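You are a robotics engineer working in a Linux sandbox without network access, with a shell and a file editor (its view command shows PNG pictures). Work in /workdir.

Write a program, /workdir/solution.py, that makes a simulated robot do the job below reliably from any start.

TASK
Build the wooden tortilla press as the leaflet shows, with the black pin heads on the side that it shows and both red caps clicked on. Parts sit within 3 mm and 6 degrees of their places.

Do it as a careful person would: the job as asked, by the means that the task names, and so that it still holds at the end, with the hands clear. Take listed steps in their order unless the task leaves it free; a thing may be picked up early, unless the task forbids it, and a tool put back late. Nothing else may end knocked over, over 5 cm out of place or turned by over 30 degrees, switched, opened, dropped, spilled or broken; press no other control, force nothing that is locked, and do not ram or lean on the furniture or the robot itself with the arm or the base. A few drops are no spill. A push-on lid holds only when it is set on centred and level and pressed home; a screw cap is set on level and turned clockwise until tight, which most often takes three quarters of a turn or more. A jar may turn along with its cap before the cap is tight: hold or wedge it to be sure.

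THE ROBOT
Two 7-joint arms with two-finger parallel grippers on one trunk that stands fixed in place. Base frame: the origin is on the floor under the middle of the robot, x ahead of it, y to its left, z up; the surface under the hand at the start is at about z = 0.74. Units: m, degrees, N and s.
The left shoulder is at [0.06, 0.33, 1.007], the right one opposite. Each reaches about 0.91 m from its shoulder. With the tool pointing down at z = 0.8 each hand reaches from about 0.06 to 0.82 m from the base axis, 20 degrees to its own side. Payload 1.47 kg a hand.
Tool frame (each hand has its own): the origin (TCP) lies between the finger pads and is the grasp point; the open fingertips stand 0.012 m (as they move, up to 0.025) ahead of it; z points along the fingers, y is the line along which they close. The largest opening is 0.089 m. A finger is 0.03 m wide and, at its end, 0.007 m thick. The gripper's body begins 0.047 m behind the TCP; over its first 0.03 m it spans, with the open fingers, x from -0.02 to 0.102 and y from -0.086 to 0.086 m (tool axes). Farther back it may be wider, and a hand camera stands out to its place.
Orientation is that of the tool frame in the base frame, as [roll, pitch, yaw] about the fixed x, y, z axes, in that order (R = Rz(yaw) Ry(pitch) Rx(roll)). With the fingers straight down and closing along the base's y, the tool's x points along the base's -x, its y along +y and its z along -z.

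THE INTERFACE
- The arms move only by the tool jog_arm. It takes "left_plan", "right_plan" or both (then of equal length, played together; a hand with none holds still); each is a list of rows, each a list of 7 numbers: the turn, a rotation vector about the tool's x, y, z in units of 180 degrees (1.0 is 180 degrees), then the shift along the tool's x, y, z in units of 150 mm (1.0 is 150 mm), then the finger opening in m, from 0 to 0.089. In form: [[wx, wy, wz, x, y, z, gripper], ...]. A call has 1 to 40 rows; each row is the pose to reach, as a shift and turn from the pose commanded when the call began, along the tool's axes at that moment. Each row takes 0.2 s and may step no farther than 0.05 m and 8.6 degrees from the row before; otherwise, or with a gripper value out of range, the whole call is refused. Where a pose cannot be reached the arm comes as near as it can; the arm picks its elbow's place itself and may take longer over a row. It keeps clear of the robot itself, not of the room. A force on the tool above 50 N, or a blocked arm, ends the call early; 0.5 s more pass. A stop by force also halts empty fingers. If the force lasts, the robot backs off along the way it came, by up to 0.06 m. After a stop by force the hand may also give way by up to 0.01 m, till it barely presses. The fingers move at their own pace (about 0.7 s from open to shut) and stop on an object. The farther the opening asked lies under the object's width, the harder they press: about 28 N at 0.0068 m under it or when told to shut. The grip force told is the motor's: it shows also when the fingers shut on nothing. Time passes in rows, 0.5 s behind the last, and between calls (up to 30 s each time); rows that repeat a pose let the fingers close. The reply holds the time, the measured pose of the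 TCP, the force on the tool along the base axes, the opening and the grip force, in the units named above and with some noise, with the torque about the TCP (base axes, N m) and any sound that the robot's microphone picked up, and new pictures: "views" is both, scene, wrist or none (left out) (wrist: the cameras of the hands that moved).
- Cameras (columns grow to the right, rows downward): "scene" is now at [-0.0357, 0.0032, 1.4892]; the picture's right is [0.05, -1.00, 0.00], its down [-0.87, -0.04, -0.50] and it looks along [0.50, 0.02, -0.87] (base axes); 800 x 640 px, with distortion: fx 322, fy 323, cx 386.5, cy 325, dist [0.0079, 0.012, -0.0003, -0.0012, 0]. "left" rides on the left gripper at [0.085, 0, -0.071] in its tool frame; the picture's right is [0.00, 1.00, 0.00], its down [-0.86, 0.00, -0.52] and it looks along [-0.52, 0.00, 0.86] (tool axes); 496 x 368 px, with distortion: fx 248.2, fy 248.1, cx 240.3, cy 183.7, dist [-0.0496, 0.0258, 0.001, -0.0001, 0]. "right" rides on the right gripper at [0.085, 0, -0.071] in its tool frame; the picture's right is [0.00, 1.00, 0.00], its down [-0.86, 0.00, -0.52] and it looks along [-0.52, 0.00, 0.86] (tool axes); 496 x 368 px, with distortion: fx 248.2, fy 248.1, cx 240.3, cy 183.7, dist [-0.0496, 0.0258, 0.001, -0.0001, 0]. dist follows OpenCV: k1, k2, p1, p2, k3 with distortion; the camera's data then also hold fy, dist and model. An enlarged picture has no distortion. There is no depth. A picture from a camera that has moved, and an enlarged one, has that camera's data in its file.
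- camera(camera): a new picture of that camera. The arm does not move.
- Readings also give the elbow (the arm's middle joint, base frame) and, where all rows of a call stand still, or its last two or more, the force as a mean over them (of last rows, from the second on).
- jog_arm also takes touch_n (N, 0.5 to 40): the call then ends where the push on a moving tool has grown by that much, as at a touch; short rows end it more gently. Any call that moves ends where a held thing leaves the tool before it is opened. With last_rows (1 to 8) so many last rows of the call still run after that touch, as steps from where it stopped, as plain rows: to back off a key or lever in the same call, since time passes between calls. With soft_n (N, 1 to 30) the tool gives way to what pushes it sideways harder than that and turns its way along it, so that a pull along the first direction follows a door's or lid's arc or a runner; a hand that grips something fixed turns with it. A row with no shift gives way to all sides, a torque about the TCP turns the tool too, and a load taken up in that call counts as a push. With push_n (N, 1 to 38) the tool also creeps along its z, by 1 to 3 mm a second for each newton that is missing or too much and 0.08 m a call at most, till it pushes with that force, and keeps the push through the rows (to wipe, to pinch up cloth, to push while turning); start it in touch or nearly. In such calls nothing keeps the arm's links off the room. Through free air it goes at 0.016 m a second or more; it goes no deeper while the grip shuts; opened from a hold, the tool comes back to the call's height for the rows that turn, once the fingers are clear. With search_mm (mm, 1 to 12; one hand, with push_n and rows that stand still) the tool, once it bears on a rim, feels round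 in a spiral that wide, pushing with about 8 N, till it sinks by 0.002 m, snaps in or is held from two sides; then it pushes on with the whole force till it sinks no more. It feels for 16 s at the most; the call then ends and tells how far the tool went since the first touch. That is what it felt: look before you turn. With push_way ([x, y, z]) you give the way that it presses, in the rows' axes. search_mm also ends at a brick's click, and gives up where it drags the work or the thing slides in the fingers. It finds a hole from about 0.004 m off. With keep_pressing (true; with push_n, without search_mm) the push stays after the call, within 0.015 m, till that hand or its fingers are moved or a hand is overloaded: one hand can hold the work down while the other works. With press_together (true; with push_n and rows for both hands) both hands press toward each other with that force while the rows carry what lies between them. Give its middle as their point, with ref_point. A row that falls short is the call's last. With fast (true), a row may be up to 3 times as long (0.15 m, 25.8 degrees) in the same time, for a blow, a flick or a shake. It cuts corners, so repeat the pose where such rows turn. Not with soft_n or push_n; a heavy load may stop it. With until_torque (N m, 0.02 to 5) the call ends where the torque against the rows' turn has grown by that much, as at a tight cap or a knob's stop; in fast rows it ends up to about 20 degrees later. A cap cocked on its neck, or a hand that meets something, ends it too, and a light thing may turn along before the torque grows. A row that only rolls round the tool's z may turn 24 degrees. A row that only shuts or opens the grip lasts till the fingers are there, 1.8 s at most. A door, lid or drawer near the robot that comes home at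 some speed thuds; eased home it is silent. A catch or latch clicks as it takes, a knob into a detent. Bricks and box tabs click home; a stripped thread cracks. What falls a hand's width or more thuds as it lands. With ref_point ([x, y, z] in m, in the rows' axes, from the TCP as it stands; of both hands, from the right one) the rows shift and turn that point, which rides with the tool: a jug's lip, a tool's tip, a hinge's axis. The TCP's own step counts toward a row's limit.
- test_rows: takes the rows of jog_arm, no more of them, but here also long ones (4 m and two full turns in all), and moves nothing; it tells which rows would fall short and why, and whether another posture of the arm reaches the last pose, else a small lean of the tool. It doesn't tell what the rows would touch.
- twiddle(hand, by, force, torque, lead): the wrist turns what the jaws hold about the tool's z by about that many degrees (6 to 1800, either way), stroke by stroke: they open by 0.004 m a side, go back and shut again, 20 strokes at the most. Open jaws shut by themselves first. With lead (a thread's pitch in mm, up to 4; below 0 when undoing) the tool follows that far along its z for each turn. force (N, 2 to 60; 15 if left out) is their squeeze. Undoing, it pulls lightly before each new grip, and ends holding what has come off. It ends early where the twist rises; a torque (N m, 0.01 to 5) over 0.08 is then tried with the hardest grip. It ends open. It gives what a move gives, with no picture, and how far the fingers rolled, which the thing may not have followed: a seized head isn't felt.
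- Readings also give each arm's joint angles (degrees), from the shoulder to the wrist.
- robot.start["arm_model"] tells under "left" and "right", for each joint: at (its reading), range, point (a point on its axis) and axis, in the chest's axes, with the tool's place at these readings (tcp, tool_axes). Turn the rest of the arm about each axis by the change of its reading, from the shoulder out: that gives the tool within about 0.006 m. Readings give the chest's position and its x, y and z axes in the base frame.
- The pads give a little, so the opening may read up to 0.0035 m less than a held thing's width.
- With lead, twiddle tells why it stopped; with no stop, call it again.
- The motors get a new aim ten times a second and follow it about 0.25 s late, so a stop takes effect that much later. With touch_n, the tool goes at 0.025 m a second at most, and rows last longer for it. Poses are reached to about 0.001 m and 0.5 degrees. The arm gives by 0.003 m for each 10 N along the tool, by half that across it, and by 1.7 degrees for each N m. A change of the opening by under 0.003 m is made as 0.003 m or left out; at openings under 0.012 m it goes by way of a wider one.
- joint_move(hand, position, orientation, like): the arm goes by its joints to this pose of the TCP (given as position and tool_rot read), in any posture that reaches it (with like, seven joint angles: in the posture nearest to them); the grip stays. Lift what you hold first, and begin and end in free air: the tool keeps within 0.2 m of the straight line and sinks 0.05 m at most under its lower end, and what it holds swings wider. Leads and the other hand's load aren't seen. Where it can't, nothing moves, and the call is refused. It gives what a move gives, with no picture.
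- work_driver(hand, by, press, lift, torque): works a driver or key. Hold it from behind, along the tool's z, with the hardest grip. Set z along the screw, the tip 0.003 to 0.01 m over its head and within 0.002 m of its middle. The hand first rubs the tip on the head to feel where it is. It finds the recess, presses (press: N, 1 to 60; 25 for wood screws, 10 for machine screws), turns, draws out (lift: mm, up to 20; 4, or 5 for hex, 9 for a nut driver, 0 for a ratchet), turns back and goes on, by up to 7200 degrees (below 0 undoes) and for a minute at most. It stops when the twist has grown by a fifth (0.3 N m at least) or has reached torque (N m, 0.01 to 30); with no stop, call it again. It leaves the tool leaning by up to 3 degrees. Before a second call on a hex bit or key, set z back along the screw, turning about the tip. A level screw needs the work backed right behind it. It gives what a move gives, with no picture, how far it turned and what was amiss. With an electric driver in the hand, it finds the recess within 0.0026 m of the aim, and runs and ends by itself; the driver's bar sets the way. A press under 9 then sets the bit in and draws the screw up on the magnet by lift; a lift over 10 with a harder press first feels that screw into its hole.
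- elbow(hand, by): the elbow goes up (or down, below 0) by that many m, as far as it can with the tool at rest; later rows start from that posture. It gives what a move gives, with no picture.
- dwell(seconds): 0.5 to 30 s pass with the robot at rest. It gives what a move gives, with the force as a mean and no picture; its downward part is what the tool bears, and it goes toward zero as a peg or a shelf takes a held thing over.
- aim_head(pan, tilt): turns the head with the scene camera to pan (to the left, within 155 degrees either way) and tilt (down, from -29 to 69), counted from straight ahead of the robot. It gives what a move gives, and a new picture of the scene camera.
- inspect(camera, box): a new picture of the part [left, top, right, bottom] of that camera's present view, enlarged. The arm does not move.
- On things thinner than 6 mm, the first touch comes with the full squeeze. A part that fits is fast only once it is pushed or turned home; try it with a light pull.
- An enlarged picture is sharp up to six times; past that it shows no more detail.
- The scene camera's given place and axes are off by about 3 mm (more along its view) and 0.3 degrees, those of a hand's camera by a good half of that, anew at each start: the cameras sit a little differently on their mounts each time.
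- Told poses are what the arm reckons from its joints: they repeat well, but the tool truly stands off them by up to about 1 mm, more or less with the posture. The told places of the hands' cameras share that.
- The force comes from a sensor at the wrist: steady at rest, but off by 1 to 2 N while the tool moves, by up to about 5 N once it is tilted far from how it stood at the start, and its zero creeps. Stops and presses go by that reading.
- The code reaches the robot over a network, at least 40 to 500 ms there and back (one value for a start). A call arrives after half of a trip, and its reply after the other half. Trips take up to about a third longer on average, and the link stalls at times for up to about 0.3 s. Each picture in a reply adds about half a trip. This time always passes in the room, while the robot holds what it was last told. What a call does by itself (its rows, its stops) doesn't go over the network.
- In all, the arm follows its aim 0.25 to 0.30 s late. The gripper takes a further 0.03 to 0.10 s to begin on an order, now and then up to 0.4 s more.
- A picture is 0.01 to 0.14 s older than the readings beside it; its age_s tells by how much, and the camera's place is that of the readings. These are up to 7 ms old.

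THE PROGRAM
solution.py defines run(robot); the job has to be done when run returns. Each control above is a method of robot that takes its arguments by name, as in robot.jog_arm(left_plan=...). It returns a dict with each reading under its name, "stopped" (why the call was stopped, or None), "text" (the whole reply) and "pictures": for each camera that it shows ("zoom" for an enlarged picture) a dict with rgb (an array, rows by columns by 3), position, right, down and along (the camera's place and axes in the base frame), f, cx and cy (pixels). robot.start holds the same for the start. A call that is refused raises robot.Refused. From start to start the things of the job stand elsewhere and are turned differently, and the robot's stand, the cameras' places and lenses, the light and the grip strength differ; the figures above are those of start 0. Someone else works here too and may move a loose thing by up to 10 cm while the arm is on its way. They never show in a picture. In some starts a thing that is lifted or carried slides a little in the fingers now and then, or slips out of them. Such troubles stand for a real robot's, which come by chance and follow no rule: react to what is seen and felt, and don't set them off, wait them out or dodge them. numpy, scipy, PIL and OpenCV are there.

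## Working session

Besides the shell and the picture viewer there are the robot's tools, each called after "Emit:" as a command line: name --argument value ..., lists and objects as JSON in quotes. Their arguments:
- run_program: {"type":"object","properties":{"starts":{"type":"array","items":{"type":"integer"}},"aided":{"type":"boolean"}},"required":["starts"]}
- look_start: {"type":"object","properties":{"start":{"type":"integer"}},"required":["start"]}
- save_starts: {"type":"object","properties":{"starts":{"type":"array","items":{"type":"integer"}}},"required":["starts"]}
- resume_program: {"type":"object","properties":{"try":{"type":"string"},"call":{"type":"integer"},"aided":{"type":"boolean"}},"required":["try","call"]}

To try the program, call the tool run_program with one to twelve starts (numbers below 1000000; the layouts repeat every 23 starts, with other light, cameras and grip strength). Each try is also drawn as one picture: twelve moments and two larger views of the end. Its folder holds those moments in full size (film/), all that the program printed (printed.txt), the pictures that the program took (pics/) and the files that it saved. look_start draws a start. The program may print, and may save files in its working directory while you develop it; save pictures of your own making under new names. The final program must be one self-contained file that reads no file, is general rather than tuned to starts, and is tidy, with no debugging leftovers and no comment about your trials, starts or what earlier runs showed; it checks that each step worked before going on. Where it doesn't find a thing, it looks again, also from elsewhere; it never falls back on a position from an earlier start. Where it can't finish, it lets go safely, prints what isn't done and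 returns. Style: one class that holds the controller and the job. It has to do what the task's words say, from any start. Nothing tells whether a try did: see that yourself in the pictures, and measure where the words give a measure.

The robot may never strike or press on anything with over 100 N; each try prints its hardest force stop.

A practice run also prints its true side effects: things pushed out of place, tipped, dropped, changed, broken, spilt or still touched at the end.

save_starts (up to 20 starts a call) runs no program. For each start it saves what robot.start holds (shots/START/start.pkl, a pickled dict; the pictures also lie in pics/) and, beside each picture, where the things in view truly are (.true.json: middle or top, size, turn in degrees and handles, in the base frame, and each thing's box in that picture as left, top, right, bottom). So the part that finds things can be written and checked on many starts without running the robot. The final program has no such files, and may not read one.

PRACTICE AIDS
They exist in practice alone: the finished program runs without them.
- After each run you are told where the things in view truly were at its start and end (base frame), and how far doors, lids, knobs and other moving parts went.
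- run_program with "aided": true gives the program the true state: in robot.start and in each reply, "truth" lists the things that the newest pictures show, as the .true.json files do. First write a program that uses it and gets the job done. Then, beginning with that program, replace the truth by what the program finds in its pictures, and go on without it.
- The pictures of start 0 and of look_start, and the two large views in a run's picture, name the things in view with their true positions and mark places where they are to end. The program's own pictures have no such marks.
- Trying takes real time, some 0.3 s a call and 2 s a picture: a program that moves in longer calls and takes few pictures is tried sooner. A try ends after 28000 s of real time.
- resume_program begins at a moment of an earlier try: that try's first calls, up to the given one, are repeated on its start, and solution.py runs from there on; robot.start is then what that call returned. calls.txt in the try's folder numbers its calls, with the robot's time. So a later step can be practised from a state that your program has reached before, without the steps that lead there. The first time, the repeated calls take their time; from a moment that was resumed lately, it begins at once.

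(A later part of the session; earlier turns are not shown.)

```bash
cd /workdir/dev; cat plan.py job.py
```

```text
    # ------------------------------------------------------------ planning

    def stances(self, hand, part, grips, poses, offsets, wanted=True, gap=FINGER_GAP):
        """For each wanted grip and each pose of the part: the cost of working there, the arm's
        joints at the last offset, and the best of the poses that are alike for this part."""
        poses = np.array(poses)[:, None] @ LIKE_POSES[part.kind]
        tools = poses @ grips.poses[:, None, None]
        lean = np.degrees(np.arccos(np.clip(-tools[..., 2, 2], -1, 1)))
        costs, joints = np.full(lean.shape, np.inf), np.zeros(lean.shape + (7,))
        live = (lean < 80) & np.reshape(wanted, (-1, 1, 1))
        if live.any():
            joints[live], costs[live] = self.postures(
                hand, tools[live], grips.width + gap, self.obstacles(hand, [part]), offsets)
        # The hand's camera measures best when it looks down at a slant.
        sight = tools[..., 2, :3] @ unit([-0.085, 0, 0.09])
        costs += 0.5 * (lean / 45) ** 2 + 2 * np.maximum(sight + 0.6, 0)
        grip, pose = np.indices(costs.shape[:2])
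        best = costs.argmin(2)
        return Record(costs=costs[grip, pose, best], joints=joints[grip, pose, best],
                      poses=poses[pose, best])

    def way_in(self, seat):
        """Offsets from a seat, back along the way in and then up."""
        back = -self.board.pose[:3, :3] @ seat.way
        offsets = [back * s for s in np.linspace(0, seat.stroke, 4)[1:]]
        return np.array(offsets + [offsets[-1] + 0.04 * Z])

    def hand_on_side(self, side):
        """The hand on the press's +y (the caps') or -y (the pin heads') side."""
        return HANDS[int(side * self.board.pose[1, 1] < 0)]

    def free_places(self, part, count):
        """Poses in which the part could be set down on the bare table."""
        spots = self.random.uniform([0.25, -0.55, 0], [0.8, 0.55, 2 * np.pi], (12 * count, 3))
        lies = LIES[part.kind][part.kind == "pin":3]
        poses = np.concatenate([self.settle(part.kind, lies[k % len(lies) * (k % 2)], some, bare=True)
                                for k, some in enumerate(np.array_split(spots, 6))])
        room = clearance(poses[:, None] @ part.shape.poses, part.shape.halves, *solids(self.others(part)))
        edge = self.inside_table(poses[:, :3, 3]) - 1.5 * part.shape.halves.max()
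        off_board = np.abs(carry(inverse(self.board.pose), poses[:, :3, 3]))[:, :2] > (0.19, 0.14)
        poses = poses[(room > 0.025) & (edge > 0.06) & off_board.any(1)]
        return poses[self.random.permutation(len(poses))[:count]]

    def move(self, hand, part, grips, grip, take, put, place, seat=None):
        def stance(found, k):
            return Record(pose=found.poses[grip, k], joints=found.joints[grip, k])

        return Record(hand=hand, part=part, grip=grips.poses[grip], width=grips.width,
                      take=stance(take, 0), put=stance(put, place), seat=seat,
                      cost=grips.costs[grip] + take.costs[grip, 0] + put.costs[grip, place])

    def cost(self, move):
        """What a move costs; one that was tried before is dearer each time."""
        return move.cost + 0.7 * self.tried.count((move.part.kind, move.hand, move.grip.tobytes()))

    def stopovers(self, part, options, slack):
        """Moves to the table, each with the cost of going on from there added."""
        places = self.free_places(part, 12 if part.kind in ("cap", "pin") else 30)
        if not len(places):
            return []
        onward, moves = np.full(len(places), 14.0), []
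        best_take = min((o.take.costs[:, 0] + o.grips.costs).min() for o in options)
        best_put = min((o.put.costs.min(1) + o.grips.costs).min() for o in options)
        for option in options:
            takes = option.take.costs[:, 0] + option.grips.costs
            puts = option.put.costs.min(1) + option.grips.costs
            wanted = (takes < best_take + slack) | (puts < best_put + slack)
            option.there = self.stances(option.hand, part, option.grips, places, LIFT, wanted)
            onward = np.minimum(onward, (option.there.costs + puts[:, None]).min(0))
        for option in options:
            total = option.there.costs + onward + option.take.costs + option.grips.costs[:, None]
            grip, place = np.unravel_index(total.argmin(), total.shape)
            if total[grip, place] < np.inf:
                moves.append(self.move(option.hand, part, option.grips, grip, option.take, option.there, place))
                moves[-1].cost = total[grip, place] + 1
        return moves

    def moves_for(self, parts, step):
        """Ways to take one of these parts straight to a seat of the step or, where no one grip
        does that well, to a place on the table from which a grip will."""
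        kind = parts[0].kind
        due = kind == step[0].kind
        seats = [seat for seat in (step if due else self.seats) if seat.kind == kind and not seat.part]
        goals = [self.board.pose @ seat.pose for seat in seats]
        enders = [self.hand_on_side(1)] if kind == "cap" else HANDS
        moves, choices = [], []
        for part in parts:
            options = []
            for hand, grips in itertools.product(HANDS, GRIPS[kind]):
                take = self.stances(hand, part, grips, [part.pose], LIFT)
                put = self.stances(hand, part, grips, goals, self.way_in(seats[0]), hand in enders, 0)
                options.append(Record(hand=hand, grips=grips, take=take, put=put))
                moves += [self.move(hand, part, grips, g, take, put, k, seats[k])
                          for g, k in np.argwhere(take.costs + put.costs < np.inf) if due]
            if not due or any(o.put.costs.min() < np.inf for o in options):
                choices.append((part, options))
        for attempt in range(6):
            if moves and min(map(self.cost, moves)) < 4.5 + 2 * attempt:
                break
            for part, options in choices:
                moves += self.stopovers(part, options, 1.5 + attempt)
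        return moves

    def can_take(self, part, things):
        """Whether any grip gets at the part if just these things stand on the table."""
        known, self.things = self.things, things
        found = any(self.stances(hand, part, grips, [part.pose], LIFT).costs.min() < 5
                    for grips, hand in itertools.product(GRIPS[part.kind], HANDS))
        self.things = known
        return found

    def in_the_way(self, part):
        """Whether the press, as it grows, would meet this loose part or shut it in."""
        last = max(k for k, step in enumerate(self.steps) if step[0].kind == part.kind)
        coming = [Record(kind=seat.kind, shape=SHAPES[seat.kind], pose=self.board.pose @ seat.pose)
                  for step in self.steps[:last + 1] for seat in step if not seat.part]
        poses, halves = solids([part])
        room = clearance(poses[None], halves, *solids(coming), 0.2)[0]
        return room < 5 * MM or room < 0.2 and not self.can_take(part, self.things + coming)

    def plan(self, step):
        """The next move for a step. Parts that would get in the way go first, and so do those
        that block the part that is due."""
        kind = step[0].kind
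        loose = [t for t in self.others(*[seat.part for seat in self.seats]) if t.kind in GRIPS]
        due = [t for t in loose if t.kind == kind]
        self.need(due, f"no {kind} is to be seen")
        blocking = ([t] for t in loose for part in due
                    if t is not part and self.can_take(part, self.others(t)) > self.can_take(part, self.things))
        for parts in itertools.chain(([t] for t in loose if self.in_the_way(t)), [due], blocking):
            for move in sorted(self.moves_for(parts, step), key=self.cost)[:5]:
                if self.route(move.hand, move.take.joints):
                    self.tried.append((move.part.kind, move.hand, move.grip.tobytes()))
                    return move
        raise RuntimeError(f"no grip takes a {kind} to its place")

    # ------------------------------------------------------------ taking and putting

    def withdraw(self, hand):
        """Takes the hand out along the ways by which it came in."""
        while self.exits[hand]:
            way, mark = self.exits[hand].pop()
            tool = self.tool(hand)
            self.jog(hand, shift(*way * max((mark - tool)[:3, 3] @ way, 0)) @ tool, step=0.012)

    def roomy_opening(self, hand, part, width, tools, gaps):
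        """The widest opening, by one of the gaps (mm) over the width, that has room at these poses."""
        obstacles = self.obstacles(hand, [part])
        return width + MM * next((gap for gap in gaps if self.hand_room(
            hand, tools, width + gap * MM, obstacles).min() > 1.1 * MM), gaps[-1])

    def let_go(self, hand):
        part, self.load[hand] = self.load[hand], None
        self.set_fingers(hand, self.roomy_opening(hand, part, part.width, self.tool(hand)[None], (12, 8, 4.5)))
        self.withdraw(hand)

    def take(self, move):
        """Picks the part up; False if a close look shows that it needs another grip."""
        hand, part = move.hand, move.part
        part.pose = move.take.pose
        tools = np.array([shift(*lift) @ part.pose @ move.grip for lift in (0 * Z, *LIFT)])
        opening = self.roomy_opening(hand, part, move.width, tools, (16, 13, 10, 7))
        self.set_fingers(hand, opening)
        self.need(self.travel(hand, move.take.joints), f"the arm found no way to the {part.kind}")
        self.exits[hand] = [(Z, self.tool(hand))]
        for doubt, height, step in ((4, 0.045, 0.02), (1.5, 0, 0.004)):
            if not self.look_at_part(hand, part, doubt):
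                self.withdraw(hand)
                return False
            goal = shift(0, 0, height) @ part.pose @ move.grip
            self.need(self.jog(hand, goal, step, rest=1, touch_n=5),
                      f"the fingers met something on the way to the {part.kind}")
        self.set_fingers(hand, 0)
        if not -4 * MM < self.width(hand) - move.width < 2 * MM:
            self.set_fingers(hand, opening)
            raise RuntimeError(f"the fingers did not get hold of the {part.kind}")
        part.width, part.grip, part.in_hand = self.width(hand), move.grip, inverse(move.grip)
        self.load[hand], part.just_taken = part, True
        self.withdraw(hand)
        return True

    def bring(self, hand, place):
        """Moves the held part to a pose, gently; at a touch it looks whether the part has slid."""
        part, start = self.load[hand], self.tool(hand)
        for _ in range(3):
            if self.jog(hand, place @ inverse(part.in_hand), touch_n=5):
                return
            self.jog(hand, start)
            self.measure_load(hand)
        raise RuntimeError(f"something is in the way of the {part.kind}")

    def set_down(self, hand, stance):
        part = self.load[hand]
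        self.need(self.travel(hand, stance.joints), f"the arm found no way with the {part.kind}")
        self.exits[hand] = [(Z, self.tool(hand))]
        self.measure_load(hand)
        self.bring(hand, shift(0, 0, 6 * MM) @ stance.pose)
        self.jog(hand, shift(0, 0, -4 * MM) @ stance.pose @ inverse(part.in_hand), 0.6 * MM, touch_n=2.5)
        self.let_go(hand)

    def put_aside(self, hand):
        """Sets the held part down on a free place nearby."""
        part = self.load[hand]
        part.just_taken = False
        grips = Record(poses=inverse(part.in_hand)[None], width=part.width)
        found = self.stances(hand, part, grips, self.free_places(part, 80), LIFT)
        costs = found.costs[0] + 6 * length((found.poses[0] - part.pose)[:, :2, 3])
        self.need((costs < np.inf).any(), f"there is no place for the {part.kind}")
        self.set_down(hand, Record(pose=found.poses[0, costs.argmin()], joints=found.joints[0, costs.argmin()]))

    # ------------------------------------------------------------ joining

    def place_of(self, seat):
        """Where a part has to go, given how the parts that guide it really stand."""
        joints = [carry(g.seen @ inverse(g.pose), seat.joint[None])[0] for g in seat.guides]
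        return self.board.pose @ shift(*np.mean(joints or [seat.joint], 0) - seat.joint) @ seat.pose

    def come_to(self, hand, seat, joints, way):
        """Takes the hand to its station over a seat and measures the press from there."""
        self.need(self.travel(hand, joints), f"the arm found no way to the {seat.kind}'s place")
        if self.load[hand]:
            self.measure_load(hand)
        self.need(self.look_at_seat(hand, seat, 3, 1.5), "the press is not where it was")
        self.exits[hand] = [(Z, self.tool(hand)), (-way, self.tool(hand))]

    def insert(self, move):
        """Slides the held part into its seat, feeling round for the way where it meets an edge."""
        hand, part, seat = move.hand, move.part, move.seat
        like = inverse(self.board.pose @ seat.pose) @ move.put.pose
        way = self.board.pose[:3, :3] @ seat.way
        across = np.array([X, np.cross(seat.way, X)])

        def aim(back, aside=seat.aside):
            offset = self.board.pose[:3, :3] @ (aside - back * seat.way)
            return shift(*offset) @ self.place_of(seat) @ like @ inverse(part.in_hand)

        def left():
            return (aim(0) - self.tool(hand))[:3, 3] @ way

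        self.come_to(hand, seat, move.put.joints, way)
        back = seat.entry + 3 * MM
        for gap in (seat.stroke, back):
            self.bring(hand, aim(gap) @ part.in_hand)
        if seat.kind == "cap":
            self.prop(seat.guides[0])
        for count, offset in enumerate(PROBES @ across):
            if count < 2 or not seat.way[2]:
                self.measure_load(hand)
                self.look_at_seat(hand, seat, 1.2, 0.6)
            aside = seat.aside + offset
            self.jog(hand, aim(back, aside))
            self.jog(hand, aim(-1.5 * MM, aside), 1.5 * MM, touch_n=seat.touch)
            self.note("fed", part.kind, count, round(left() * 1e3, 1), self.force(hand), self.state["stopped"])
            if left() < 4.5 * MM:
                break
            back = left() + 3 * MM
            self.jog(hand, aim(back, aside))
        else:
            if seat.kind == "pin" and seat.failed:
                seat.guides[-1].part = None
            seat.failed = not seat.failed
            raise RuntimeError(f"the {part.kind} does not go in")
        if seat.aside.any():
            self.look_at_seat(hand, seat, 1.5, 0.3)
            offset = (inverse(self.place_of(seat)) @ part.pose)[1, 3] * Y
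            self.jog(hand, aim(left() + 0.7 * MM, offset))
        seat.part = part
        if seat.kind == "cap":
            self.squeeze(seat, 20)
        self.let_go(hand)

    def prop(self, seat):
        """Sets shut fingertips against the outer end of a seated pin or cap."""
        side = 1 if seat.kind == "cap" else -1
        hand, pushes, out = self.hand_on_side(side), PUSHES[seat.kind], side * self.board.pose[:3, 1]
        offsets = np.array([0.015 * out, 0.03 * out, 0.03 * out + 0.04 * Z])
        found = self.stances(hand, seat.part, pushes, [self.board.pose @ seat.pose], offsets, gap=0)
        costs = found.costs[:, 0] + pushes.costs
        best = costs.argmin()
        self.need(costs[best] < np.inf, f"no hand can push on the {seat.kind}")
        grip = inverse(self.board.pose) @ found.poses[best, 0] @ pushes.poses[best]
        self.set_fingers(hand, 0)
        self.come_to(hand, seat, found.joints[best, 0], -out)
        goal = self.board.pose @ grip
        self.need(self.jog(hand, shift(*0.03 * out) @ goal, touch_n=6),
                  f"the fingers met something on the way to the {seat.kind}")
        self.jog(hand, shift(*0.008 * out) @ goal, 4 * MM, touch_n=5)
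        for _ in range(3):
            self.jog(hand, goal, MM, touch_n=3)
            if (self.tool(hand) - goal)[:3, 3] @ out < (4 if side > 0 else 1.5) * MM:
                break
        else:
            raise RuntimeError(f"the fingers do not get to the {seat.kind}")
        self.note("prop", seat.kind, between(self.tool(hand), self.board.pose @ grip), self.state["stopped"])

    def squeeze(self, seat, limit):
        """Presses cap and pin together between the hands, up to a force or the click."""
        pin_hand, cap_hand = self.hand_on_side(-1), self.hand_on_side(1)
        ways = {pin_hand: self.board.pose[:3, 1], cap_hand: -self.board.pose[:3, 1]}
        starts = {h: (self.tool(h)[:3, 3], self.force(h)) for h in HANDS}
        sent = dict.fromkeys(HANDS, 0.0)

        def advance(hand):
            return (self.tool(hand)[:3, 3] - starts[hand][0]) @ ways[hand]

        def press(steps, count):
            plans = {}
            for hand, step in steps.items():
                sent[hand] += step
                row = step * ways[hand] @ self.tool(hand)[:3, :3] / 0.15
                plans[hand + "_plan"] = [[0, 0, 0, *(row * min(k / count, 1)).tolist(), self.opening[hand]]
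                                         for k in range(1, count + 2)]
            self.take_in(self.robot.jog_arm(**plans))

        while not seat.clicked and advance(cap_hand) < 9 * MM and sent[cap_hand] < 0.03:
            force = max((starts[h][1] - self.force(h)) @ ways[h] for h in HANDS)
            if force > limit:
                break
            step = np.clip(0.2 * (limit - force), 0.6, 1.5) * MM
            press({cap_hand: step, pin_hand: np.clip(step / 2 - advance(pin_hand), -MM, 2 * MM)}, 2)
            self.note("squeeze", round(force, 1), [round(advance(h) * 1e3, 1) for h in ways], seat.clicked)
        press({h: advance(h) - sent[h] for h in HANDS}, 5)

    def press_home(self, seat):
        """Pushes on a cap that takes more force than the fingers can hold it with."""
        seat.pushes += 1
        for end in (seat.guides[0], seat):
            if not self.exits[self.hand_on_side(1 if end is seat else -1)]:
                self.prop(end)
        self.squeeze(seat, 42)
        self.need(seat.clicked, "the cap does not click")

    def check_seat(self, hand, seat):
        """Looks whether the part that was let go sits in its place."""
        self.look_at_seat(hand, seat, 2, 1, doubtful=seat)
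        part, miss = seat.part, between(self.place_of(seat), self.board.pose @ seat.seen)
        self.note("seated", seat.kind, round(part.support, 2), part.shown, miss)
        self.need(part.shown < 20 or part.support > 0.3, f"the {seat.kind} is not in its place")

    # ------------------------------------------------------------ the job

    def clear_hands(self):
        for hand in HANDS:
            if any(seat.part is self.load[hand] for seat in self.seated()):
                self.let_go(hand)
            self.withdraw(hand)
        for hand in HANDS:
            if self.load[hand] and self.load[hand].just_taken:
                self.put_aside(hand)
            if not self.load[hand]:
                self.set_fingers(hand, 0.089)
            self.need(self.park(hand), "the arm found no way back")

    def build(self):
        """Fills the seats that are empty, in the order of the leaflet."""
        for step in self.steps:
            while not all(seat.part for seat in step):
                self.need(len(self.tried) < 70, "too many moves have come to nothing")
                move = self.plan(step)
                self.note("move", move.part.kind, move.hand, round(move.cost, 1), bool(move.seat), (move.take.pose @ move.grip)[:3, 2:].T.ravel(), (move.put.pose @ move.grip)[:3, 2:].T.ravel())
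                if self.take(move):
                    if move.seat:
                        self.insert(move)
                        self.check_seat(move.hand, move.seat)
                    else:
                        self.set_down(move.hand, move.put)
                if not (step[0].kind == "cap" and step[0].part):
                    self.need(self.park(move.hand), "the arm found no way back")
            if step[0].kind == "cap" and not step[0].clicked and step[0].pushes < 3:
                self.press_home(step[0])
            if any(self.exits.values()) or step[0].kind == "cap":
                self.clear_hands()

    def undone(self):
        return [f"{seat.kind} of step {number}" for number, step in enumerate(self.steps, 1)
                for seat in step if not seat.part or seat.kind == "cap" and not seat.clicked]

    def give_up(self):
        """Lowers what the hands still hold till it rests, lets go and draws back."""
        for hand in HANDS:
            try:
                if self.load[hand]:
                    self.exits[hand] = [(Z, self.tool(hand))]
                    self.jog(hand, shift(0, 0, TABLE - self.tool(hand)[2, 3]) @ self.tool(hand), touch_n=4)
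                    self.let_go(hand)
                self.withdraw(hand)
                self.park(hand)
            except (RuntimeError, self.robot.Refused) as trouble:
                print(f"The {hand} arm stays where it is: {trouble}.")

    def run(self):
        """Looks, builds and looks again, till the press is seen to be whole."""
        for hand in HANDS:
            self.exits[hand] = [(Z, shift(0, 0, 1.07))]
        progress = []
        for tries_left in range(ROUNDS, -1, -1):
            progress.append((len(self.tried), sum(seat.pushes for seat in self.seats)))
            if progress.count(progress[-1]) > 4:
                break
            try:
                self.clear_hands()
                self.survey()
                for hand in HANDS:
                    if self.load[hand]:
                        self.put_aside(hand)
                        self.need(self.park(hand), "the arm found no way back")
                if not self.undone():
                    print("The press is built.")
                    return
                if tries_left:
                    self.build()
            except (RuntimeError, self.robot.Refused) as trouble:
                print(f"Setback: {trouble}.")
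                self.note("setback", trouble)
        self.give_up()
        print("Not done:", ", ".join(self.undone()) or "the last check")


def run(robot):
    PressBuilder(robot).run()
```

```bash
cd /workdir/dev; cat debug.py; cat v2.py v5.py t3.py rp.py lg
```

```text
import pickle as _pk, time as _tm, os as _os
np.set_printoptions(precision=3, suppress=True, linewidth=200)
_LOG = []
def _fmt(a):
    if isinstance(a, np.ndarray) and a.shape == (6,) and abs(a[:3]).max() < .05 and abs(a[3:]).max() < .5:
        return '[%s | %s]' % (' '.join('%.1f' % v for v in a[:3] * 1e3), ' '.join('%.1f' % v for v in np.degrees(a[3:])))
    if isinstance(a, list): return '[' + ' '.join(map(_fmt, a)) + ']'
    if isinstance(a, tuple): return ':'.join(map(_fmt, a))
    return str(a)[:70]
def _draw(v, things):
    im = v.rgb.copy()
    for t in things:
        l = edge_lines(v, t, solids([u for u in things if u is not t and not (u.kind == 'rest' and t.kind == 'pin')] + v.arms), 9999)
        for p in l.pixels: cv2.circle(im, tuple(np.int32(p * 16)), 8, (0, 255, 255), -1, cv2.LINE_AA, 4)
    return im
class _Tap:
    def __init__(s, robot): s.r, s.start, s.Refused, s.log, s.n = robot, robot.start, robot.Refused, [], 0
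    def __getattr__(s, name):
        def call(**k):
            s.n += 1
            try: r = getattr(s.r, name)(**k)
            except s.Refused as e:
                s.log.append((name, k, str(e))); s.b.note('REFUSED', name, str(e)[:70], str(e)[70:140]); raise
            s.log.append((name, k, dict(r, pictures={n: dict(p, rgb=cv2.imencode('.png', p['rgb'])[1]) for n, p in r['pictures'].items()})))
            if 'text' in r:
                x = [l for l in r['text'].split('\n') if 'heard' in l or 'reach' in l]
                if x or (r.get('stopped') and 'touch_n' not in k): s.b.note('TEXT', name, r.get('stopped'), *x)
            return r
        return call
def _note(self, *a):
    with open('log.txt', 'a') as f: f.write('%d ' % self.robot.n + ' '.join(map(_fmt, a)) + '\n')
    v = getattr(self, '_view', None)
    if a[0] in ('load', 'press', 'part') and v is not None:
        cv2.imwrite('v%03d_%s.jpg' % (self.robot.n, a[0]), _draw(v, self.things)[:, :, ::-1])
PressBuilder.note = _note
_shoot, _survey = PressBuilder.shoot, PressBuilder.survey
_SNAPS = []
def _snap(self, tag):
    ts = self.things + [p for p in self.load.values() if p] + [s.part for s in self.seats if s.part] + ([self.board] if self.board else [])
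    for t in ts: t.shape = None
    d = {k: v for k, v in self.__dict__.items() if k not in ('robot', 'heights', 'arms', 'lenses', '_view', 'state')}
    d['state'] = {k: v for k, v in self.state.items() if k != 'pictures'}
    _SNAPS.append((self.robot.n, tag, _pk.dumps(d)))
    for t in ts: t.shape = SHAPES[t.kind]
_plan = PressBuilder.plan
def _pl(self, *a):
    _snap(self, 'plan'); t = _tm.process_time()
    try: return _plan(self, *a)
    finally: self._pt = _tm.process_time() - t
PressBuilder.plan = _pl
def _sh(self, *a, **k):
    _snap(self, 'shoot')
    self._view = _shoot(self, *a, **k); return self._view
def _sv(self):
    t = _tm.process_time(); vs = _survey(self)
    self.note('survey', len(vs), '%.0fs' % (_tm.process_time() - t), [_fmt(between(np.eye(4), e)) for e in self.camera_errors.values()])
    self.note('things', [(t.kind[:3], '%.3f,%.3f,%.3f' % tuple(t.pose[:3, 3]), 'z%.1f' % t.pose[2, 2], '%.2f' % t.support) for t in self.things])
    ims = [cv2.resize(_draw(v, self.things), (600, 460), interpolation=cv2.INTER_AREA) for v in vs]
    ims += [ims[0] * 0] * (len(ims) % 2)
    cv2.imwrite('v%03d_survey.jpg' % self.robot.n, np.vstack([np.hstack(ims[i:i + 2]) for i in range(0, len(ims), 2)])[:, :, ::-1])
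    return vs
PressBuilder.shoot, PressBuilder.survey = _sh, _sv
def run(robot):
    tap = _Tap(robot); tap.b = b = PressBuilder(tap)
    try: b.run()
    finally:
        _pk.dump((robot.start, tap.log), open('tape.pkl', 'wb')); _pk.dump(_SNAPS, open('snaps.pkl', 'wb'))
exec(open('/workdir/dev/rp.py').read())
ims=[]
for n in map(int,sys.argv[1:]):
    b,vs,tr=survey(n); b.find_table(vs[0]); t=time.time()
    for k in (3,5):
        old=b.camera_errors[vs[k].camera]; b.calibrate(vs[k+1]); vs[k].pose=vs[k].pose@b.camera_errors[vs[k].camera]
    sc=vs[:3]; cl=[vs[3],vs[5]]
    m=b.explain(sc); b.align(sc,cl); m=b.explain(sc+cl)
    print(n,f'{time.time()-t:.0f}s',m,compare(b.things,tr).replace(' s0',' '))
    L=[t for t in b.things if t.kind=='leaflet']; T=[t for t in tr if t.kind=='leaflet']
    print('   L',[(l.pose[:2,3],l.pose[0,0].round(2),round(float(l.support),2)) for l in L]) if not T else 0
    pickle.dump([(t.kind,t.pose) for t in b.things],open(f'/tmp/things{n}.pkl','wb'))
    ims+=[draw(v,b.things) for v in sc[1:]+cl]
    cv2.imwrite(f'/tmp/sv{n}.png',np.vstack([np.hstack([cv2.resize(i,(700,540)) for i in ims[-4:][k:k+2]]) for k in (0,2)])[:,:,::-1])
# detector on the first survey of run tapes
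exec(open('/workdir/dev/rp.py').read())
for r in sys.argv[1:]:
    n=int(r.split('start')[1]); start,log=tape(r); b=PressBuilder(Record(start=start)); b.log=log
    idx=[i+1 for i,x in enumerate(log) if x[0]=='inspect']
    first=next(i for i in idx if log[i-1][1]['camera']!='scene')
    sc=[view_at(b,i) for i in idx if i<first][-3:]; cl=[]
    hs=[i for i in idx if i>=first][:4]
    for a,c in (hs[:2],hs[2:]):
        b.calibrate(view_at(b,a)); cl.append(view_at(b,c))
    b.find_table(sc[0]); t=time.time()
    m0=b.explain(sc); b.align(sc,cl); m=b.explain(sc+cl)
    tr=truth_things(all_truth(n%23))
    print(r,f'{time.time()-t:.0f}s',m0,m,compare(b.things,tr).replace(' s0',' '))
    cv2.imwrite(f'/tmp/sv{n}.png',np.vstack([np.hstack([cv2.resize(draw(v,b.things),(700,540)) for v in (sc[1:]+cl)[k:k+2]]) for k in (0,2)])[:,:,::-1])
exec(open('/workdir/dev/lab.py').read())
import sys
def setup(n):
    s=pickle.load(open(f'/workdir/shots/{n}/start.pkl','rb'))
    b=PressBuilder(Record(start=s))
    for h in HANDS:
        side = np.sign(b.arms[h].points[0, 1])
        pose = shift(0.29, 0.45 * side, 1.15) @ turn(Z, 90 * side) @ DOWN
        s[h+'_joint angles']=np.degrees(b.solve(h, pose[None])[0][0]); s[h+'_position']=pose[:3,3]; s[h+'_tool_rot']=Rotation.from_matrix(pose[:3,:3]).as_euler('xyz',True)
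    b.find_table(b.make_view('scene',undist(s['pictures']['scene'])))
    b.table.half=np.sort(b.table.half*0+[.36,.65])[np.argsort(np.argsort(b.table.half))]; b.table.sides=b.table.pose[1,3]+np.array([-.65,.65])
    b.things=truth_things(all_truth(n))
    for t in b.things:
        if t.kind=='cap' and abs(t.pose[2,2])<.9: print('cap?')
    if n in (5,6,10,11,20,21): b.things=[Record(kind=k,shape=SHAPES[k],pose=p) for k,p in pickle.load(open(f'/tmp/things{n}.pkl','rb'))]
    b.board=[t for t in b.things if t.kind=='board'][0]
    pins=np.mean([t.pose[:3,3] for t in b.things if t.kind=='pin'],0)
    if (inverse(b.board.pose)@[*pins,1])[1]>0: b.board.pose=b.board.pose@turn(Z,180)
    if not any(t.kind=='leaflet' for t in b.things) and n==5: b.things.append(Record(kind='leaflet',shape=SHAPES['leaflet'],pose=shift(.49,.1,TABLE)))
    return b
from itertools import product
if __name__=='__main__':
  for n in map(int,sys.argv[1:]) if sys.argv[1:] else range(23):
    t=time.time(); b=setup(n); out=[]
    for step in b.steps:
        c=0
        while any(not s.part for s in step) and c<8:
            c+=1
            try: m=b.plan(step)
            except RuntimeError as e:
                out.append('XXX '+str(e))
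                for s in step:
                    if not s.part:
                        s.part=[t for t in b.others(*[x.part for x in b.seats]) if t.kind==s.kind][0]; s.part.pose=b.board.pose@s.pose
                break
            lean=np.degrees(np.arccos(-(m.put.pose@m.grip)[2,2]))
            out.append(f'{m.part.kind[:3]}:{m.hand[0]}{m.cost:.1f}'+('' if m.seat else '*'))
            m.part.pose=m.put.pose
            if m.seat:
                m.seat.part=m.part
                if m.seat.kind=='cap':
                    for s,sd in((m.seat.guides[0],-1),(m.seat,1)):
                        f=b.stances(b.hand_on_side(sd),s.part,PUSHES[s.kind],[s.part.pose],b.way_in(m.seat)*[sd,sd,1],gap=0); out.append(f'p{f.costs.min():.1f}')
    print(n,b.board.pose[:2,3],round(np.degrees(np.arctan2(b.board.pose[1,0],b.board.pose[0,0]))),' '.join(out),round(time.time()-t,1))
import sys,time,pickle,glob,os
exec(''.join(open(f'/workdir/dev/{f}.py').read() for f in ('geo','grips','sight','motion','vision','plan','job','util')))
exec(open('/workdir/dev/lab.py').read().split("for f in ('geo','grips','sight','motion','vision','plan','util')))")[1])
PressBuilder.note=lambda self,*a:None
def rundir(r): return sorted(glob.glob(f'/workdir/runs/{r}' if '_' in str(r) else f'/workdir/runs/*_start{r}'))[-1]
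def tape(r):
    start,log=pickle.load(open(rundir(r)+'/tape.pkl','rb'))
    return start,log
def dec(r): return dict(r,pictures={n:dict(p,rgb=cv2.imdecode(p['rgb'],1)) for n,p in r['pictures'].items()})
def restore(r,n):
    """builder as it stood at the last snapshot at or before call n"""
    start,log=tape(r); snaps=pickle.load(open(rundir(r)+'/snaps.pkl','rb'))
    k=max(i for i,s in enumerate(snaps) if s[0]<=n); m,tag,blob=snaps[k]
    b=PressBuilder(Record(start=start)); d=pickle.loads(blob)
    b.__dict__.update(d)
    for t in b.things+[p for p in b.load.values() if p]+[s.part for s in b.seats if s.part]+([b.board] if b.board else []): t.shape=SHAPES[t.kind]
    b.log=log; b.n=m; b.tag=tag
    return b
def view_at(b,n):
    name,k,r=b.log[n-1]; assert name=='inspect',name
    st=[x[2] for x in b.log[:n] if isinstance(x[2],dict) and 'left_position' in x[2]][-1]
    b.state=st
    return b.make_view(k['camera'],dec(r)['pictures']['zoom'])
def scored(v,t,others=()):
    im=cv2.resize(v.rgb,None,fx=1.5,fy=1.5); l=edge_lines(v,t,solids(list(others)+v.arms)); s,p=edge_profiles(l,1.0)
    blur=np.hypot(.7,.3*MM*v.f/l.depth); f=(s*np.exp(-.5*(p/blur[:,None]/1.5)**2)).max(1)
    for q,x in zip(l.pixels*1.5+.25,f): cv2.circle(im,tuple(np.int32(q*16)),40,(int(255*(1-x)),int(255*x),0),-1,cv2.LINE_AA,4)
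    return im
#!/bin/bash
# lg run from to
awk -v a=$2 -v b=$3 '$1>=a && $1<=b && $2!="things"' /workdir/runs/$1/log.txt | sed 's/stopped in row \([0-9]*\).*/stop\1/; s/-0\.0\b/0/g; s/\b0\.0\b/0/g; s/  */ /g' | cut -c1-${4:-150}
```

```bash
cd /workdir/dev; export OMP_NUM_THREADS=1 OPENBLAS_NUM_THREADS=1; (/usr/bin/time -v python3 v2.py 0 1 2 4 5 6 > /tmp/a.txt 2>/tmp/a.err &) ; /usr/bin/time -v python3 v2.py 10 11 19 20 21 > /tmp/b.txt 2>/tmp/b.err; sleep 30; cat /tmp/a.txt /tmp/b.txt; grep -i "maximum res" /tmp/a.err /tmp/b.err; tail -3 /tmp/b.err
```

```text
bash: line 217: /usr/bin/time: No such file or directory
```

```bash
cd /workdir/dev; export OMP_NUM_THREADS=1 OPENBLAS_NUM_THREADS=1; echo "import resource; print('maxrss MB',resource.getrusage(0).ru_maxrss/1e3)" >> v2.py; (python3 v2.py 0 1 2 4 5 6 > /tmp/a.txt 2>/tmp/a.err &) ; python3 v2.py 10 11 19 20 21 > /tmp/b.txt 2>/tmp/b.err; sleep 45; cat /tmp/a.txt /tmp/b.txt; tail -3 /tmp/b.err
```

```text
0 34s [] boa 2/1 .92; sho 2/1 .78; sho 1/0 .74; tal 1/0 .83; tal 1/0 .69; lid 1/0 .80; lev 2/1 .80; pin 3/2 .66; pin 3/2 .65; cap 1/0 .76; cap 1/0 .74; blo 1/0 .81; res 2/0 .90; lea 9/0 .76
1 35s ['cap'] boa 1/1 .92; sho 2/2 .79; sho 1/1 .78; tal 2/1 .78; tal 2/1 .81; lid 1/0 .82; lev 1/0 .80; pin 1/2 .72; pin 3/1 .70; cap 1/0 .75; cap 359/0 .75 BAD; lea 7/1 .70; res 2/0 .85; blo 2/0 .83
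2 35s [] boa 1/0 .90; sho 1/0 .81; sho 1/1 .84; tal 2/0 .84; tal 1/1 .81; lid 1/0 .78; lev 1/1 .70; pin 0/3 .68; pin 1/2 .66; cap 0/0 .73; cap 2/0 .73; lea 5/1 .74
4 38s [] boa 1/1 .94; sho 1/1 .88; sho 1/0 .84; tal 1/1 .86; tal 1/1 .83; lid 1/0 .78; lev 4/0 .65; pin 1/1 .74; pin 1/2 .72; cap 1/0 .75; cap 1/0 .75; lea 7/1 .73; res 0/1 .90; blo 1/0 .89
5 38s [] boa 2/1 .89; sho 2/1 .77; sho 2/1 .77; tal 2/0 .75; tal 3/0 .81; lid 2/1 .79; lev 3/0 .83; pin 3/2 .67; pin 3/2 .67; cap 2/0 .67; cap 2/0 .61
   L [(array([0.482, 0.159]), np.float64(1.0), 0.71)]
6 35s [] boa 1/0 .90; sho 0/0 .75; sho 1/0 .69; tal 1/1 .82; tal 1/2 .78; lid 1/0 .83; lev 1/1 .60; pin 1/2 .69; pin 1/2 .68; cap 1/0 .67; cap 1/0 .78; res 1/1 .87; blo 0/0 .78
   L [(array([ 0.813, -0.054]), np.float64(-1.0), 0.76)]
maxrss MB 546.968
10 33s [] boa 1/0 .91; sho 1/1 .76; sho 2/2 .75; tal 1/0 .72; tal 18/89 .76 BAD; lid 1/0 .80; lev 1/1 .80; pin 1/1 .71; pin 2/3 .69; cap 1/0 .73; cap 1/0 .73; res 2/0 .86; blo 1/0 .89
   L [(array([ 0.805, -0.068]), np.float64(-0.98), 0.76)]
11 36s [] boa 1/0 .94; sho 17/86 .78 BAD; sho 1/1 .81; tal 2/1 .78; tal 1/1 .73; lid 1/0 .81; lev 1/1 .75; pin 1/3 .67; pin 1/3 .66; cap 1/0 .74; cap 2/0 .80; blo 1/0 .89; res 2/0 .90; lea 8/0 .73
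19 35s [] boa 2/0 .94; sho 2/0 .90; sho 2/0 .75; tal 1/1 .82; tal 2/1 .70; lid 1/0 .78; lev 1/0 .64; pin 1/2 .67; pin 2/2 .69; cap 2/0 .70; cap 2/0 .75; lea 7/1 .71; res 2/0 .75; blo 1/0 .86
20 38s [] boa 1/0 .92; sho 1/1 .73; sho 1/0 .79; tal 1/1 .79; tal 1/1 .75; lid 1/0 .77; lev 1/1 .73; pin 1/2 .66; pin 2/2 .65; cap 2/0 .73; cap 1/0 .61; res 1/1 .90; blo 0/0 .81
   L [(array([ 0.834, -0.132]), np.float64(-1.0), 0.75)]
21 34s [] boa 1/1 .94; sho 25/179 .74 BAD; sho 0/0 .76; tal 0/2 .83; tal 1/1 .78; lid 1/0 .80; lev 1/1 .72; pin 2/2 .57; pin 1/2 .72; cap 1/0 .71; cap 1/0 .72; blo 1/0 .89; res 1/0 .87
   L [(array([0.768, 0.055]), np.float64(-1.0), 0.76)]
maxrss MB 523.84
```

```bash
cd /workdir/dev; export OMP_NUM_THREADS=1 OPENBLAS_NUM_THREADS=1; (python3 t3.py 0 1 2 3 4 5 6 7 8 9 10 11 > /tmp/a.txt 2>/tmp/a.err &) ; python3 t3.py 12 13 14 15 16 17 18 19 20 21 22 > /tmp/b.txt 2>/tmp/b.err; sleep 30; cat /tmp/a.txt /tmp/b.txt; tail -3 /tmp/b.err /tmp/a.err
```

```text
0 [ 0.412 -0.004] 0 sho:l0.4 sho:r0.5 tal:l0.3 tal:r1.1 lid:r0.8 pin:r1.4 cap:l4.1 p0.1 p0.3 lev:l1.7 pin:r1.7 cap:l3.7 p0.2 p0.3 10.6
1 [0.683 0.051] 180 sho:l0.6 sho:l1.7 tal:l1.8 tal:l3.0 lid:l3.0 pin:l1.4 cap:l8.5* cap:r5.2 p0.1 p0.3 lev:r1.7 pin:l1.8 cap:l6.4* cap:r3.7 p0.2 p0.7 13.6
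2 [ 0.651 -0.026] -173 sho:l1.4 sho:r4.3 tal:l1.6 tal:l3.6 lid:r0.6 pin:l1.4 cap:l7.8* cap:r5.1 p0.1 p0.2 lev:r1.5 pin:l1.7 cap:l6.2* cap:r3.5 p0.1 p0.3 13.6
3 [ 0.57  -0.052] -16 sho:r0.2 sho:r0.7 tal:r0.1 tal:r1.7 lid:r0.6 pin:r1.3 cap:l6.0 p0.1 p0.5 lev:l1.5 pin:r1.6 cap:l3.3 p0.2 p0.2 13.2
4 [ 0.713 -0.046] 179 sho:r0.2 sho:l0.4 tal:l3.4 tal:l5.3* tal:r2.4 lid:r2.7* lid:r0.9 pin:l1.5 cap:r7.2 p0.1 p0.2 lev:r2.0 pin:l3.0 cap:l7.3* cap:r3.8 p1.1 p0.9 12.4
5 [0.696 0.027] 172 cap:l5.6* sho:l0.3 sho:l0.3 tal:l3.3* tal:l2.0 tal:l6.1* tal:l2.6 lid:r2.7 pin:l1.4 cap:r8.4 p0.1 p0.3 lev:r3.1 pin:l3.8 cap:l6.1* cap:r3.5 p0.5 p0.3 14.4
6 [0.613 0.043] -4 sho:r1.1 sho:r8.0 tal:r0.1 tal:l0.1 lid:l0.8 pin:r2.1 cap:l4.9 p0.1 p0.2 lev:l1.6 pin:r1.9 cap:l3.3 p0.1 p0.3 14.2
7 [0.416 0.094] 8 sho:r0.3 sho:l0.5 tal:r0.3 tal:l0.3 lid:l0.8 pin:r1.6 cap:l3.7 p0.1 p0.3 lev:l2.1 pin:r1.7 cap:l3.7 p0.2 p0.4 10.3
8 [ 0.553 -0.015] 0 sho:r0.3 sho:l0.6 tal:r0.1 tal:r0.3 lid:l0.6 pin:r1.3 cap:l7.2* cap:l5.1 p0.1 p0.2 lev:l1.9 pin:r1.5 cap:r6.1* cap:l3.4 p0.1 p0.3 16.4
9 [0.625 0.02 ] -177 cap:l6.8* sho:l0.4 sho:l6.1 tal:l0.8 tal:l2.0 lid:r0.6 pin:l1.7 cap:r5.3 p0.1 p0.3 lev:r1.6 pin:l1.7 cap:l6.2* cap:r3.5 p0.1 p0.5 13.8
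10 [ 0.567 -0.062] 0 tal:r5.1* sho:r0.5 sho:r2.1 tal:r0.1 tal:r0.6 lid:l0.6 pin:r1.4 cap:l6.5 p0.1 p0.2 lev:l1.4 pin:r1.6 cap:l5.8 p0.1 p0.3 11.7
11 [ 0.39  -0.034] 2 sho:l0.2 sho:r11.7* sho:r5.3* sho:r0.4 tal:r0.3 tal:r0.6 lid:l0.8 pin:r1.4 cap:l4.0 p0.1 p0.3 lev:r1.9 pin:r1.9 cap:l4.2 p0.2 p0.4 17.9
12 [ 0.664 -0.007] 18 sho:l1.7 sho:l2.3 tal:r0.8 tal:r0.3 lid:l1.2 pin:r1.8 cap:l5.1 p0.6 p0.2 lev:l3.0 pin:r1.6 cap:l4.0 p0.1 p0.3 10.1
13 [0.7   0.123] -174 sho:l1.5 sho:l4.2 tal:l1.9 tal:l2.5 lid:r2.6* lid:l0.9 pin:l1.4 cap:l7.8* cap:r5.1 p0.1 p0.2 lev:r2.3 pin:l1.7 cap:l8.9* cap:r5.9 p0.1 p2.5 15.5
14 [ 0.41  -0.021] -1 sho:l0.8 sho:r1.1 tal:l0.2 tal:r0.3 lid:r0.7 pin:r1.6 cap:l3.9 p0.1 p0.3 lev:l1.7 pin:r2.0 cap:l6.2 p0.2 p0.3 8.2
15 [0.519 0.043] -13 sho:r0.2 sho:r0.6 tal:r0.5 tal:r1.3 lid:l0.7 pin:r1.4 cap:l5.9 p0.1 p0.2 lev:l1.5 pin:r1.6 cap:r6.0* cap:l3.3 p0.2 p0.3 23.3
16 [0.494 0.055] -2 sho:l0.7 sho:l0.8 tal:r0.1 tal:l0.2 lid:l0.7 pin:r1.6 cap:l4.3 p0.1 p0.2 lev:l1.9 pin:r1.6 cap:r6.1* cap:l3.4 p0.2 p0.3 13.0
17 [0.42 0.1 ] 0 sho:r0.2 sho:l0.4 tal:r0.3 tal:r0.6 lid:l0.8 pin:r1.3 cap:l3.9 p0.1 p0.3 lev:l1.6 pin:r1.6 cap:l3.4 p0.2 p0.4 11.3
18 [ 0.567 -0.005] -13 sho:r0.6 sho:r0.9 tal:l0.1 tal:r0.1 lid:l0.8 pin:r1.3 cap:l5.6 p0.1 p0.2 lev:l1.6 pin:r1.6 cap:l3.7 p0.2 p0.2 12.6
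19 [0.717 0.111] -169 sho:l0.8 sho:l3.7 tal:l2.0 tal:l2.5 lid:l1.7 pin:l1.4 cap:l8.1* cap:r5.3 p0.1 p0.2 lev:r2.8 pin:l1.8 cap:l10.9* cap:r7.7 p0.1 p3.8 16.3
20 [ 0.56  -0.045] 2 cap:l8.7* sho:r0.7 sho:r0.9 tal:l0.1 tal:r0.1 lid:l0.6 pin:r1.5 cap:l5.1 p0.1 p0.2 lev:l2.4 pin:r1.7 cap:r6.2* cap:l3.4 p0.1 p0.3 12.6
21 [0.501 0.079] 12 sho:l0.2 sho:l5.6* sho:l0.2 tal:l0.2 tal:r0.3 lid:l1.2 pin:r1.7 cap:l5.2 p0.1 p0.3 lev:l1.6 pin:r1.7 cap:l4.5 p0.1 p0.3 15.3
22 [0.68 0.05] 180 sho:l1.2 sho:l6.8* sho:l0.2 tal:l3.0 tal:l3.9* tal:l2.4 lid:r3.7* lid:r1.5 pin:l1.4 cap:l8.1* cap:r5.2 p0.1 p0.3 lev:r3.0 pin:l1.8 cap:l6.7* cap:r3.7 p0.1 p0.6 17.0tail: option used in invalid context -- 3
```

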